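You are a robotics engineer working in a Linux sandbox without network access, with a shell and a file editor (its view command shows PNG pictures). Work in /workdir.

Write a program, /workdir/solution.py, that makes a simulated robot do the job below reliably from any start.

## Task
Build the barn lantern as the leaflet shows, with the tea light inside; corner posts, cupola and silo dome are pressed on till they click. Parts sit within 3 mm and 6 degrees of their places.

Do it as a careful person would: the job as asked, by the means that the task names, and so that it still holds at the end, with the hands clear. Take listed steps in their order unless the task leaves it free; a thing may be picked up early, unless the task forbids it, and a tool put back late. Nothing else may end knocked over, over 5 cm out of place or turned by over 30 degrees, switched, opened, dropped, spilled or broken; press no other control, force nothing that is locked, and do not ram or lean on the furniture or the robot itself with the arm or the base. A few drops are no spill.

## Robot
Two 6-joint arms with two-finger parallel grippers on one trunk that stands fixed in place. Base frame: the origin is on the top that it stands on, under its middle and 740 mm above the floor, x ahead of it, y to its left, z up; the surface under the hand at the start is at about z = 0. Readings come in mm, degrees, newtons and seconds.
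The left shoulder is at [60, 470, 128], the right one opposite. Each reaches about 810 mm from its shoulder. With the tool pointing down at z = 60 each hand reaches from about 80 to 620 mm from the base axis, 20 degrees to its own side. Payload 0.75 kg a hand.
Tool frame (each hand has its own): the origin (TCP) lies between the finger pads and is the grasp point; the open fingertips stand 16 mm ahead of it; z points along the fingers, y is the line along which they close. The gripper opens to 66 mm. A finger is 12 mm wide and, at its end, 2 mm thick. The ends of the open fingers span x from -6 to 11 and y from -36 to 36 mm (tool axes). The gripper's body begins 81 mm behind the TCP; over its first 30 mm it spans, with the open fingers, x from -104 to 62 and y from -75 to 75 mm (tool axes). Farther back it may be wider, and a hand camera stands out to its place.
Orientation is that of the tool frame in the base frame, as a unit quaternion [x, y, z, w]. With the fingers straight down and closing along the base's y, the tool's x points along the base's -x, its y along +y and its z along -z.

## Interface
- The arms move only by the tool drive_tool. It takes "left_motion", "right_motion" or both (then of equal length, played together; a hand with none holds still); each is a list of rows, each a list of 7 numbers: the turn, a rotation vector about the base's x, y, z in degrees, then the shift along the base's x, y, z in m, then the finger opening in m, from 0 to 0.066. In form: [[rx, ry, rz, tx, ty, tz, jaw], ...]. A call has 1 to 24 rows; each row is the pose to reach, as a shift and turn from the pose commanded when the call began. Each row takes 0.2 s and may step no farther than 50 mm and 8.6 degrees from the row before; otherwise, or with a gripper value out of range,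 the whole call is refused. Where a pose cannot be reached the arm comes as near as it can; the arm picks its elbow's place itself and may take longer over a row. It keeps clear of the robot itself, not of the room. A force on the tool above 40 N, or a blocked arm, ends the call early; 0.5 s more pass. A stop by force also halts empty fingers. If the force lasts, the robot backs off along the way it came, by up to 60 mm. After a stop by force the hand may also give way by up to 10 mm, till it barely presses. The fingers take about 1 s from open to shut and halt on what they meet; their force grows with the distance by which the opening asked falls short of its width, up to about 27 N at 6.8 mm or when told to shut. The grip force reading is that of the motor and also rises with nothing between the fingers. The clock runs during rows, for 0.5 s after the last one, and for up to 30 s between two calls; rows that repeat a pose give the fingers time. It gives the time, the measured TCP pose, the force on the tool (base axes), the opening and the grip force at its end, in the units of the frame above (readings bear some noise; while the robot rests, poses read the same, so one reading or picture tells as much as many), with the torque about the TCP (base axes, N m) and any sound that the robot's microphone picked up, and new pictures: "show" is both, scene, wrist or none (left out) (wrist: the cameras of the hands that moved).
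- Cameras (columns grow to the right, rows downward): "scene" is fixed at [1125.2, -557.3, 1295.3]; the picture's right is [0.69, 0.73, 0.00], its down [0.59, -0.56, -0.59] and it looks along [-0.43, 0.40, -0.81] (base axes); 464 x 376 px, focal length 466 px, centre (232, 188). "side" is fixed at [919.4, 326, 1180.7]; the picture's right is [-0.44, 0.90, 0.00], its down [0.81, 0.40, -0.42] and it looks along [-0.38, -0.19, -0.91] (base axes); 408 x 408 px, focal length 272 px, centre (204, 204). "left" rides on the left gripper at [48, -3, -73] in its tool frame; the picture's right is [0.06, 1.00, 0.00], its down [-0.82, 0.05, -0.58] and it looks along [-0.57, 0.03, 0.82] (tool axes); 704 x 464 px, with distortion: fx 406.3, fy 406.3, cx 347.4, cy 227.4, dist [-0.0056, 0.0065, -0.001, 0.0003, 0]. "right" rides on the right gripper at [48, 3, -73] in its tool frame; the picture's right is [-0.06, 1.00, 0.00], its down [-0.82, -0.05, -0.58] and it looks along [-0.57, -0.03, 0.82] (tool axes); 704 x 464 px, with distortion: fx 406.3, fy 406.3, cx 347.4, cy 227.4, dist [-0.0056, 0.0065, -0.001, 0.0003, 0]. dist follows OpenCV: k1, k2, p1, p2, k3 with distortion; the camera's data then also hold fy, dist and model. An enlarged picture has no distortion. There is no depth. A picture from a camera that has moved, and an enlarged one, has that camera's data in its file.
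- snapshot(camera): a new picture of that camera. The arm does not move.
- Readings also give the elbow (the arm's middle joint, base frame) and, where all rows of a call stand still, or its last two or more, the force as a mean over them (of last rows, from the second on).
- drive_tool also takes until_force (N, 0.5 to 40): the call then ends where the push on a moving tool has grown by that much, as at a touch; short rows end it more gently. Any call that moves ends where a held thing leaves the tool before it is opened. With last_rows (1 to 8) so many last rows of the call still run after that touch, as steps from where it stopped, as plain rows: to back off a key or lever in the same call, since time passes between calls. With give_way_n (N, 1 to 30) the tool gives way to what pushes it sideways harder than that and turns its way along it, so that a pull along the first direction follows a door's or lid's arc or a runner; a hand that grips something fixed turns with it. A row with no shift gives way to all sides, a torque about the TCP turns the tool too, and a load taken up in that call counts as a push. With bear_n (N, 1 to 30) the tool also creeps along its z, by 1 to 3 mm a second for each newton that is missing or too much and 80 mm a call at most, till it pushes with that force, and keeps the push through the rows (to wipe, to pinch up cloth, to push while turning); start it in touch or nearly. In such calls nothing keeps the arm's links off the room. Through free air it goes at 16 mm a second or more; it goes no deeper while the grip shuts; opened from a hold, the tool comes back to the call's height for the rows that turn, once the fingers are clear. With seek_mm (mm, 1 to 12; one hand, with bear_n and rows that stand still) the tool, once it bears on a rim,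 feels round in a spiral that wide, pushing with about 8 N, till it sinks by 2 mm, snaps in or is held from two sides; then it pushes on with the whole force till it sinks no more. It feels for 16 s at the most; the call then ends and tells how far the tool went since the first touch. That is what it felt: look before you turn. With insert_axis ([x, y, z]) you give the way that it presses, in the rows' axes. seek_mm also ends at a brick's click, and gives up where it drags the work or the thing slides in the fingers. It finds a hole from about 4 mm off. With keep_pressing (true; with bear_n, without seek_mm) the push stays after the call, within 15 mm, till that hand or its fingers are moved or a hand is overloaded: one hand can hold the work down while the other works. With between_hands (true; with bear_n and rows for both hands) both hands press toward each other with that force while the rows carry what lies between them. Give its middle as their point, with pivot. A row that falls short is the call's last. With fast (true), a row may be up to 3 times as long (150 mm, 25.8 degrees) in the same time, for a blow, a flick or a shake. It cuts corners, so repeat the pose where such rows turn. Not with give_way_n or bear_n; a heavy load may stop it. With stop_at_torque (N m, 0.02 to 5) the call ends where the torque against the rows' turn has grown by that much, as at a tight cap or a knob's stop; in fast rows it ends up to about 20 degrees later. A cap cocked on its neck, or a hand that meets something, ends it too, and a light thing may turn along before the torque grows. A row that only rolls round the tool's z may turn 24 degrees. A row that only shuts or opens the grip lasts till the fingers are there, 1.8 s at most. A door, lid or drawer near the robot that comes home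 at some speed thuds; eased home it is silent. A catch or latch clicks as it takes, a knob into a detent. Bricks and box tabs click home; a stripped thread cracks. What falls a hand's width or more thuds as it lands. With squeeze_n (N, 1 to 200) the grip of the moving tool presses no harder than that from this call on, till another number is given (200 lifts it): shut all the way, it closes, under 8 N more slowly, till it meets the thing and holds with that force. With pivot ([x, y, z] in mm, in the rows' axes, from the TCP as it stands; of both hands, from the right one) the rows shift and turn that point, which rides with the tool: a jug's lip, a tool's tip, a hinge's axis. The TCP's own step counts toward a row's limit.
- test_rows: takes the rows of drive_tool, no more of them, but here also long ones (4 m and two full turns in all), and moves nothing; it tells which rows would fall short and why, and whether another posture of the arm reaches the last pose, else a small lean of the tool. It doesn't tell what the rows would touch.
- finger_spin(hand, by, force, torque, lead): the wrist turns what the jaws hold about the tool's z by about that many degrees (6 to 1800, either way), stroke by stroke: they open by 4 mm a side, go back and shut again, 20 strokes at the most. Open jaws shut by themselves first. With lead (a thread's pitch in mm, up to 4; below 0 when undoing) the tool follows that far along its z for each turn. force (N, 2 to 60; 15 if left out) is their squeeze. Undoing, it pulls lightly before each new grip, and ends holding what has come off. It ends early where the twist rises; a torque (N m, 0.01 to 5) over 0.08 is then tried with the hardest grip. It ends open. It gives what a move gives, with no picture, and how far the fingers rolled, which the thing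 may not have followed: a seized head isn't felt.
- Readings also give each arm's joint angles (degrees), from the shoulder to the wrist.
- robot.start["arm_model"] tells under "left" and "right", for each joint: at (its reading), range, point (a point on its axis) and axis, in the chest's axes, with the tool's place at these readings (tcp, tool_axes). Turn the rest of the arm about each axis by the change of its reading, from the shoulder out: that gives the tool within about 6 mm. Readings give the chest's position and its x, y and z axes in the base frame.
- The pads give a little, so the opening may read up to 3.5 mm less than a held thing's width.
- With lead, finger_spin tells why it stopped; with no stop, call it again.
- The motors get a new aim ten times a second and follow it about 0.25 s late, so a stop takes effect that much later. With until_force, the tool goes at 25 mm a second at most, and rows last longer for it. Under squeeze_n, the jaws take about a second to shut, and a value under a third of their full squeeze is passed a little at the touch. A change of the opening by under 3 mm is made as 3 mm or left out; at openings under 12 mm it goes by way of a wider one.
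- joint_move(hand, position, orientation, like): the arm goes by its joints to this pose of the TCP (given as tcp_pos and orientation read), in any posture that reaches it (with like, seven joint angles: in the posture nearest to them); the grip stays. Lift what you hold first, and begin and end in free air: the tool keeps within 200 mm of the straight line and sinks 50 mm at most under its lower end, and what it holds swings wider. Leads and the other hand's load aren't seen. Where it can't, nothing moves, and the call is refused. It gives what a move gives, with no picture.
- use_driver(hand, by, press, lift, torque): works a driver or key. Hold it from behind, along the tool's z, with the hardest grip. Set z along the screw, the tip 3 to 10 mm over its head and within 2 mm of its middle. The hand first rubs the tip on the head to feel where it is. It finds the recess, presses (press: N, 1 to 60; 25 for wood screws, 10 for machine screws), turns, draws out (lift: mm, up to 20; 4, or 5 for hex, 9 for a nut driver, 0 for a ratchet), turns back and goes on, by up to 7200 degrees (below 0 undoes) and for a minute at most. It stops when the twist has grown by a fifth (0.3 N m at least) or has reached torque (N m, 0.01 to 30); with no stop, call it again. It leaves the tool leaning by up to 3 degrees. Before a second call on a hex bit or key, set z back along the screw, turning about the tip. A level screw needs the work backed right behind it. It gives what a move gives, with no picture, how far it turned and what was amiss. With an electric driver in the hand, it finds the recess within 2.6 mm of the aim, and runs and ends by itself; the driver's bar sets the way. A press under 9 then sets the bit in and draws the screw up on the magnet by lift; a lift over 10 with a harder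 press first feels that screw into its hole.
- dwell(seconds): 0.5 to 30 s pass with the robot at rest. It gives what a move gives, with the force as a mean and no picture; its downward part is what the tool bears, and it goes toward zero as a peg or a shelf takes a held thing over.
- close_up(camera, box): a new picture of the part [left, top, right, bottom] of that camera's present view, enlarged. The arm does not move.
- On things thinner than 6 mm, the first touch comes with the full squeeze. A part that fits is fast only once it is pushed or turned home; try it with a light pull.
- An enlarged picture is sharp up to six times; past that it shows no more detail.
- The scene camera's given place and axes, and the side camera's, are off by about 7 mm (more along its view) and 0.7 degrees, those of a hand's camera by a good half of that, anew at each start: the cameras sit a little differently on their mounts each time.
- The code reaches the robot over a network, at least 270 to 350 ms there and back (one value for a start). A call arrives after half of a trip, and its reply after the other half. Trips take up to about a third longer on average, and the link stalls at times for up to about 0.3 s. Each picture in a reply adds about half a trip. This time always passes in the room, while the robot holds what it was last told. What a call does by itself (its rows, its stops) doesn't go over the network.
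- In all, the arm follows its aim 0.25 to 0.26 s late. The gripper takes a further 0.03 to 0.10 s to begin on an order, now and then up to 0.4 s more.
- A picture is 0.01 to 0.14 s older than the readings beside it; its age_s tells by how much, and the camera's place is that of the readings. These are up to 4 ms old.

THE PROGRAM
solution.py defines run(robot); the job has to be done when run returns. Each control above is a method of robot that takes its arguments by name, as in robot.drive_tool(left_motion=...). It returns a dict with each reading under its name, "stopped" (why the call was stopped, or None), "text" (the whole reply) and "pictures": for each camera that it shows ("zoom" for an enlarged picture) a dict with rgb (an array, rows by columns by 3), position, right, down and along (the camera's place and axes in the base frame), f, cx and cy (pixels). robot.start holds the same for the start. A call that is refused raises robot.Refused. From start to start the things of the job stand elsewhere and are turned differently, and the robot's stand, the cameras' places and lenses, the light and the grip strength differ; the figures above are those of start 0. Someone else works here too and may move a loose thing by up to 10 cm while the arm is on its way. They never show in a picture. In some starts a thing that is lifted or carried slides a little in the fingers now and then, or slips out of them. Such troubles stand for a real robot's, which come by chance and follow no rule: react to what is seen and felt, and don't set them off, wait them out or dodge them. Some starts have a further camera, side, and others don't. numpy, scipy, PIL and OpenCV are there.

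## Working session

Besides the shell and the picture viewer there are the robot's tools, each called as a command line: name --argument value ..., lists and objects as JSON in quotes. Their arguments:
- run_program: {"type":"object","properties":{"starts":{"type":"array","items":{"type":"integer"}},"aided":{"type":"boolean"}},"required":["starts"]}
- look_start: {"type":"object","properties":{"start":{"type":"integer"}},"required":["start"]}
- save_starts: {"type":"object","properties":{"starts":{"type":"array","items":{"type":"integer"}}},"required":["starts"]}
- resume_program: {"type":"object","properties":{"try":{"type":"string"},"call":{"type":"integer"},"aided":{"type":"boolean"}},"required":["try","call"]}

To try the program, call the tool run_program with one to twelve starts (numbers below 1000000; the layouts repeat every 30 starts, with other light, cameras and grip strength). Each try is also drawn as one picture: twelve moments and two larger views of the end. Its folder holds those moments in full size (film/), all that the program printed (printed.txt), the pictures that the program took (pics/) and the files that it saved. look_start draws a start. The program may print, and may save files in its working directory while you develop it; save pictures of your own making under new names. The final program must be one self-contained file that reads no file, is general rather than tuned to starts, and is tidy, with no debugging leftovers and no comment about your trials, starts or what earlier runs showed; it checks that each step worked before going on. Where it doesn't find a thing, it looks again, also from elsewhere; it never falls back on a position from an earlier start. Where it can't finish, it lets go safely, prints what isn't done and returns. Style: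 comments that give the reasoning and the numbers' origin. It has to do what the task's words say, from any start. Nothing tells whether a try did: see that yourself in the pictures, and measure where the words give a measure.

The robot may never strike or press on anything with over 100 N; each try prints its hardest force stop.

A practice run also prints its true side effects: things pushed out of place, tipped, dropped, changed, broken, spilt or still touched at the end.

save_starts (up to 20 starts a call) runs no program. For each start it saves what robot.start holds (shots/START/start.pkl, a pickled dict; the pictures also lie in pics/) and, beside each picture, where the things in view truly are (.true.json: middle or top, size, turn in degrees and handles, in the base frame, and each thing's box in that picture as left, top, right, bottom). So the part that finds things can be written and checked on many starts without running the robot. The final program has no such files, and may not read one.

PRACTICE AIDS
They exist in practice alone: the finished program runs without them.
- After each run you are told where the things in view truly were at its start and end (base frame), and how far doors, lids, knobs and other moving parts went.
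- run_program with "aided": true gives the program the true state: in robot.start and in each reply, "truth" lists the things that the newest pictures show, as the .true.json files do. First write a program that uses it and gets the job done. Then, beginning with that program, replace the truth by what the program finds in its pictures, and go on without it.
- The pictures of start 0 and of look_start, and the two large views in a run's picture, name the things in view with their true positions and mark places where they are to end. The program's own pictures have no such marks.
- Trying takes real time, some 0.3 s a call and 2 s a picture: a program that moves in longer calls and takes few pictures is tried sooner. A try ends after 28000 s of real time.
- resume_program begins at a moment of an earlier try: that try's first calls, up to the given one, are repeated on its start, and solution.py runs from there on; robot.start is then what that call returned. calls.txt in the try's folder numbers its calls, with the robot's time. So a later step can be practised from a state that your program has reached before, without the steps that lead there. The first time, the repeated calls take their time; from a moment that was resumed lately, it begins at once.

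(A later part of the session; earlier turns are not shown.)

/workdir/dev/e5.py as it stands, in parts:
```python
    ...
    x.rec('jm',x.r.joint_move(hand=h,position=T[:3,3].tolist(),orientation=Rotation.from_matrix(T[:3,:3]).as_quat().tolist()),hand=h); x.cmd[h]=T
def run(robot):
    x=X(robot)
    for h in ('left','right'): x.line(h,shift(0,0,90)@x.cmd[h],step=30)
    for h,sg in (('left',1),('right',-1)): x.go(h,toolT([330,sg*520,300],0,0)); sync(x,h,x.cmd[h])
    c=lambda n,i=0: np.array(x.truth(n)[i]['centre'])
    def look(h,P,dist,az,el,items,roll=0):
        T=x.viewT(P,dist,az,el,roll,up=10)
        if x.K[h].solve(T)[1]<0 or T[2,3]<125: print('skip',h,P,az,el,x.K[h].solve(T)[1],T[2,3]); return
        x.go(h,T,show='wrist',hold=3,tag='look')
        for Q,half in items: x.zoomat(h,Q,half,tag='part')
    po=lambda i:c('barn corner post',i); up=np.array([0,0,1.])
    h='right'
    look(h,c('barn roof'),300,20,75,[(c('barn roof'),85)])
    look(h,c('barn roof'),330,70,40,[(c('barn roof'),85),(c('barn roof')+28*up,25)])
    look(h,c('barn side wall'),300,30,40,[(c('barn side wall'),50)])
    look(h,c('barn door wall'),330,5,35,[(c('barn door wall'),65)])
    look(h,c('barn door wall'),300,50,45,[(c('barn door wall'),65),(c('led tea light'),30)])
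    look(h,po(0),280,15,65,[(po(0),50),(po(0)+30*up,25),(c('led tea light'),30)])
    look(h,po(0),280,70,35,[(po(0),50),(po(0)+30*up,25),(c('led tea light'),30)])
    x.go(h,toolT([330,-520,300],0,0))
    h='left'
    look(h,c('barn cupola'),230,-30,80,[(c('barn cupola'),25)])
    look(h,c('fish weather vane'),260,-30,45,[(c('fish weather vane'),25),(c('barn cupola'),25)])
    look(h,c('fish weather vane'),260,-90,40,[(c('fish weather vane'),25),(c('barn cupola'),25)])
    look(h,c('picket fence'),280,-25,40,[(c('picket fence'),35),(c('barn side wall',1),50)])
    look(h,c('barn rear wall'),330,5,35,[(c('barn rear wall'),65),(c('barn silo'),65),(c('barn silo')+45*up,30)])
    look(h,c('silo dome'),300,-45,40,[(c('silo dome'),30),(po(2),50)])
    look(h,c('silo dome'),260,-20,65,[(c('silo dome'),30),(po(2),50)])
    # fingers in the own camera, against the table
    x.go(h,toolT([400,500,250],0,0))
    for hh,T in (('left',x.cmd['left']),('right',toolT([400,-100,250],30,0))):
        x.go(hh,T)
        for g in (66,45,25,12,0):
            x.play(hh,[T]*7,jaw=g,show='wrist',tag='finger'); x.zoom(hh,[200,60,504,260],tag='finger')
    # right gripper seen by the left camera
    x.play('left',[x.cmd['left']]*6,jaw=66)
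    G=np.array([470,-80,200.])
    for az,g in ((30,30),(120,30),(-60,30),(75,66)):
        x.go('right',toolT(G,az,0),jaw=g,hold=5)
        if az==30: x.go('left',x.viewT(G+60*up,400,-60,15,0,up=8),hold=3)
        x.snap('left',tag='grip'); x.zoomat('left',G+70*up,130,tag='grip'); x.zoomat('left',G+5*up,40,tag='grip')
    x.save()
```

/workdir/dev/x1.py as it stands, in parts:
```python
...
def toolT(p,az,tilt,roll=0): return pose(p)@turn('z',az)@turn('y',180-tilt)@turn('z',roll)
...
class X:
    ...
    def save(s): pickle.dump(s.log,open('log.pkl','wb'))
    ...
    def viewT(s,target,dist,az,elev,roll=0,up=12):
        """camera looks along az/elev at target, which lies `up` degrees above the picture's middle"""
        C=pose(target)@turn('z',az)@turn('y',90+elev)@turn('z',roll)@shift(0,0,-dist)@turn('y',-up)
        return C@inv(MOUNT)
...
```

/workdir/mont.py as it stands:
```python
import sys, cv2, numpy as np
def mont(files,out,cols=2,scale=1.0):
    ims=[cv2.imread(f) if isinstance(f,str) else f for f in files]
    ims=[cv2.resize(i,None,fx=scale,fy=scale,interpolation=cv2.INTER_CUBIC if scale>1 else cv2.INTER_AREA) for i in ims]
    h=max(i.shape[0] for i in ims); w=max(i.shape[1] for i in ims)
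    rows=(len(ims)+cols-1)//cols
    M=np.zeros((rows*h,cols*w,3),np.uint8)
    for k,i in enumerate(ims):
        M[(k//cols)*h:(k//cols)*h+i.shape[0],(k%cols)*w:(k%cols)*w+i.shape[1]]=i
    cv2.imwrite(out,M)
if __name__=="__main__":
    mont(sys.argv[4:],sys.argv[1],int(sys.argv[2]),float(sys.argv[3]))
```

run_program --starts '[0]' --aided true

```text
start 0: the program crashed; ended at 116 s after 69 calls; force stops 0; side effects: none; picture: runs/008_start0/film.png
truly, at the start (base frame, mm): barn yard base middle [508.0, -4.0, 7.0], turned -146.0 degrees; led tea light middle [560.0, -379.0, 27.0], turned 129.0 degrees; barn side wall middle [524.0, -236.0, 40.0], turned 102.0 degrees; barn side wall middle [556.0, 210.0, 40.0], turned 85.0 degrees; barn door wall middle [510.0, -368.0, 60.0], turned 102.0 degrees; barn rear wall middle [527.0, 339.0, 60.0], turned 85.0 degrees; barn roof middle [408.0, -307.0, 43.0], turned 15.0 degrees; fish weather vane middle [267.0, 270.0, 15.0], turned 72.0 degrees; barn silo middle [482.0, 319.0, 58.0], turned -81.0 degrees; picket fence middle [481.0, 211.0, 28.0], turned 85.0 degrees; barn corner post middle [625.0, -379.0, 45.0], turned 102.0 degrees; barn corner post middle [639.0, 364.0, 45.0], turned 85.0 degrees; barn corner post middle [614.0, -325.0, 45.0], turned 102.0 degrees; barn corner post middle [635.0, 309.0, 45.0], turned 85.0 degrees; barn cupola middle [363.0, 321.0, 14.0], turned 133.0 degrees; silo dome middle [652.0, 208.0, 20.0], turned -89.0 degrees
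truly, at the end (base frame, mm): barn yard base middle [508.0, -4.0, 7.0], turned -146.0 degrees; led tea light middle [560.0, -379.0, 27.0], turned 129.0 degrees; barn side wall middle [524.0, -236.0, 40.0], turned 102.0 degrees; barn side wall middle [556.0, 210.0, 40.0], turned 85.0 degrees; barn door wall middle [510.0, -368.0, 60.0], turned 102.0 degrees; barn rear wall middle [527.0, 339.0, 60.0], turned 85.0 degrees; barn roof middle [408.0, -307.0, 43.0], turned 15.0 degrees; fish weather vane middle [267.0, 270.0, 15.0], turned 72.0 degrees; barn silo middle [482.0, 319.0, 58.0], turned -81.0 degrees; picket fence middle [481.0, 211.0, 28.0], turned 85.0 degrees; barn corner post middle [625.0, -379.0, 45.0], turned 102.0 degrees; barn corner post middle [639.0, 364.0, 45.0], turned 85.0 degrees; barn corner post middle [614.0, -325.0, 45.0], turned 102.0 degrees; barn corner post middle [635.0, 309.0, 45.0], turned 85.0 degrees; barn cupola middle [363.0, 321.0, 14.0], turned 133.0 degrees; silo dome middle [652.0, 208.0, 20.0], turned -89.0 degrees
skip left [652. 208.  20.] -20 65 -37.24478382092594 182.64002462952902
Traceback (most recent call last):
  File "solution.py", line 224, in run
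    x.go('right',toolT(G,az,0),jaw=g,hold=5)
    ~~~~^^^^^^^^^^^^^^^^^^^^^^^^^^^^^^^^^^^^
  File "solution.py", line 160, in go
    K=s.K[h]; q0,_=K.solve(s.cmd[h]); q1,room=K.solve(T); assert room>-5,(room,q1)
                                                                 ^^^^^^^
AssertionError: (array(-29.72863483), array([ 4.35466131e+01,  5.30491147e+01,  1.13099325e+01, -1.82310114e-15,
        1.15640953e+02,  1.35466131e+01]))
```

```bash
cd /workdir; python3 - <<'E'
s=open('dev/e5.py').read()
a=s.index("    h='right'\n"); b=s.index("    # fingers in")
s=s[:a]+"    h='left'\n"+s[b:]
s=s.replace("G=np.array([470,-80,200.])","G=np.array([430,-130,180.])").replace("toolT([400,-100,250],30,0)","toolT([400,-150,220],30,0)")
s=s.replace("def run(robot):\n    x=X(robot)","def run(robot):\n    x=X(robot)\n    try: main(x,robot)\n    finally: x.save()\ndef main(x,robot):")
s=s.replace("x.viewT(G+60*up,400,-60,15,0,up=8)","x.viewT(G+60*up,400,-75,20,0,up=8)").replace("((30,30),(120,30),(-60,30),(75,66))","((15,30),(105,30),(-75,30),(60,66))").replace("if az==30","if az==15")
open('dev/e5b.py','w').write(s)
E
cat src/0[15]*.py dev/x1.py dev/e5b.py > solution.py; cd runs/008_start0/pics; z=($(ls *zoom.png)); echo ${z[@]}; python3 /workdir/mont.py /workdir/tmp/a.png 4 0.65 ${z[@]:0:16}
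```

```text
010_zoom.png 013_zoom.png 014_zoom.png 016_zoom.png 019_zoom.png 021_zoom.png 022_zoom.png 025_zoom.png 026_zoom.png 027_zoom.png 030_zoom.png 031_zoom.png 032_zoom.png 036_zoom.png 039_zoom.png 040_zoom.png 042_zoom.png 044_zoom.png 046_zoom.png 047_zoom.png 050_zoom.png 051_zoom.png 052_zoom.png 055_zoom.png 056_zoom.png 061_zoom.png 064_zoom.png 066_zoom.png 069_zoom.png 071_zoom.png 075_zoom.png 078_zoom.png 080_zoom.png 083_zoom.png 085_zoom.png
```

run_program --starts '[0]' --aided true

```text
start 0: the program ran to its end; ended at 87 s after 49 calls; force stops 0; side effects: none; picture: runs/009_start0/film.png
truly, at the start (base frame, mm): barn yard base middle [508.0, -4.0, 7.0], turned -146.0 degrees; led tea light middle [560.0, -379.0, 27.0], turned 129.0 degrees; barn side wall middle [524.0, -236.0, 40.0], turned 102.0 degrees; barn side wall middle [556.0, 210.0, 40.0], turned 85.0 degrees; barn door wall middle [510.0, -368.0, 60.0], turned 102.0 degrees; barn rear wall middle [527.0, 339.0, 60.0], turned 85.0 degrees; barn roof middle [408.0, -307.0, 43.0], turned 15.0 degrees; fish weather vane middle [267.0, 270.0, 15.0], turned 72.0 degrees; barn silo middle [482.0, 319.0, 58.0], turned -81.0 degrees; picket fence middle [481.0, 211.0, 28.0], turned 85.0 degrees; barn corner post middle [625.0, -379.0, 45.0], turned 102.0 degrees; barn corner post middle [639.0, 364.0, 45.0], turned 85.0 degrees; barn corner post middle [614.0, -325.0, 45.0], turned 102.0 degrees; barn corner post middle [635.0, 309.0, 45.0], turned 85.0 degrees; barn cupola middle [363.0, 321.0, 14.0], turned 133.0 degrees; silo dome middle [652.0, 208.0, 20.0], turned -89.0 degrees
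truly, at the end (base frame, mm): barn yard base middle [508.0, -4.0, 7.0], turned -146.0 degrees; led tea light middle [560.0, -379.0, 27.0], turned 129.0 degrees; barn side wall middle [524.0, -236.0, 40.0], turned 102.0 degrees; barn side wall middle [556.0, 210.0, 40.0], turned 85.0 degrees; barn door wall middle [510.0, -368.0, 60.0], turned 102.0 degrees; barn rear wall middle [527.0, 339.0, 60.0], turned 85.0 degrees; barn roof middle [408.0, -307.0, 43.0], turned 15.0 degrees; fish weather vane middle [267.0, 270.0, 15.0], turned 72.0 degrees; barn silo middle [482.0, 319.0, 58.0], turned -81.0 degrees; picket fence middle [481.0, 211.0, 28.0], turned 85.0 degrees; barn corner post middle [625.0, -379.0, 45.0], turned 102.0 degrees; barn corner post middle [639.0, 364.0, 45.0], turned 85.0 degrees; barn corner post middle [614.0, -325.0, 45.0], turned 102.0 degrees; barn corner post middle [635.0, 309.0, 45.0], turned 85.0 degrees; barn cupola middle [363.0, 321.0, 14.0], turned 133.0 degrees; silo dome middle [652.0, 208.0, 20.0], turned -89.0 degrees
```

View /workdir/tmp/a.png

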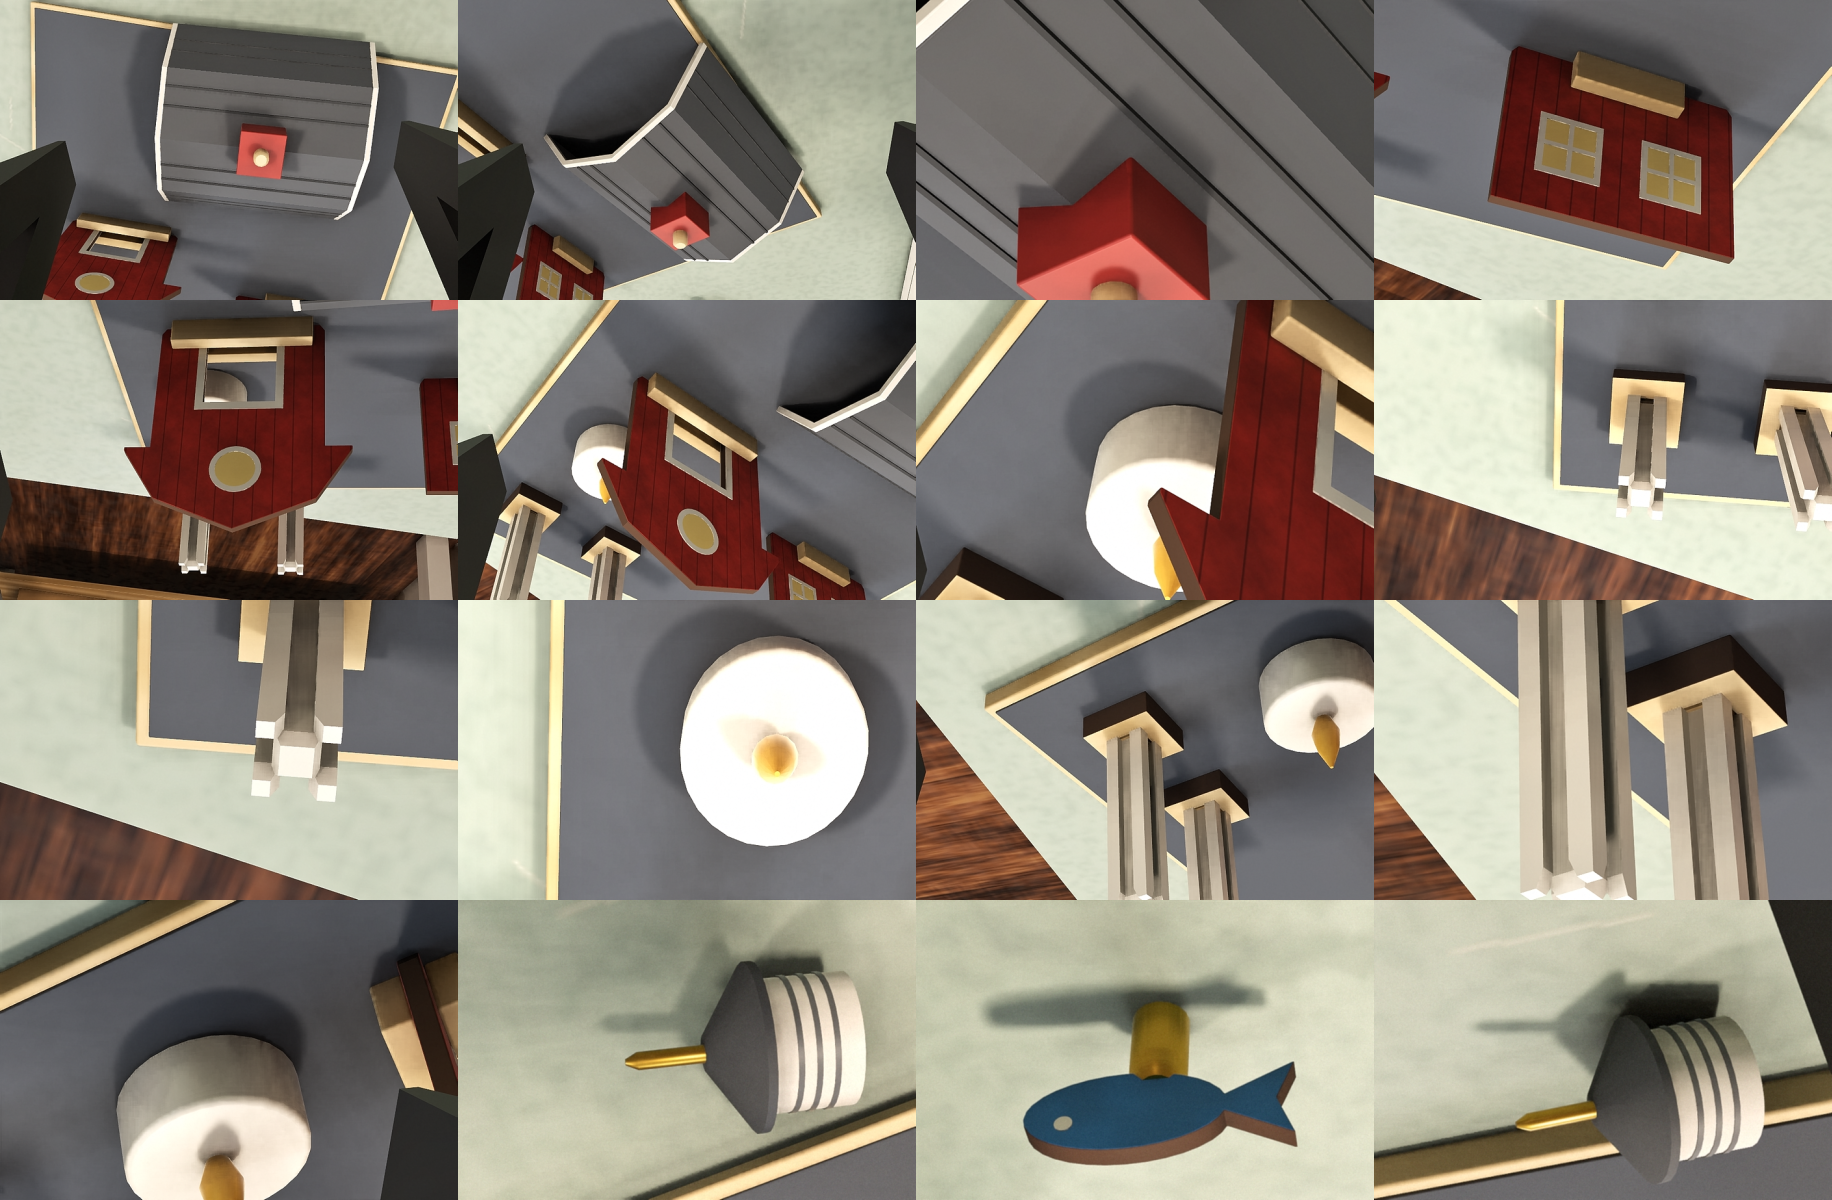

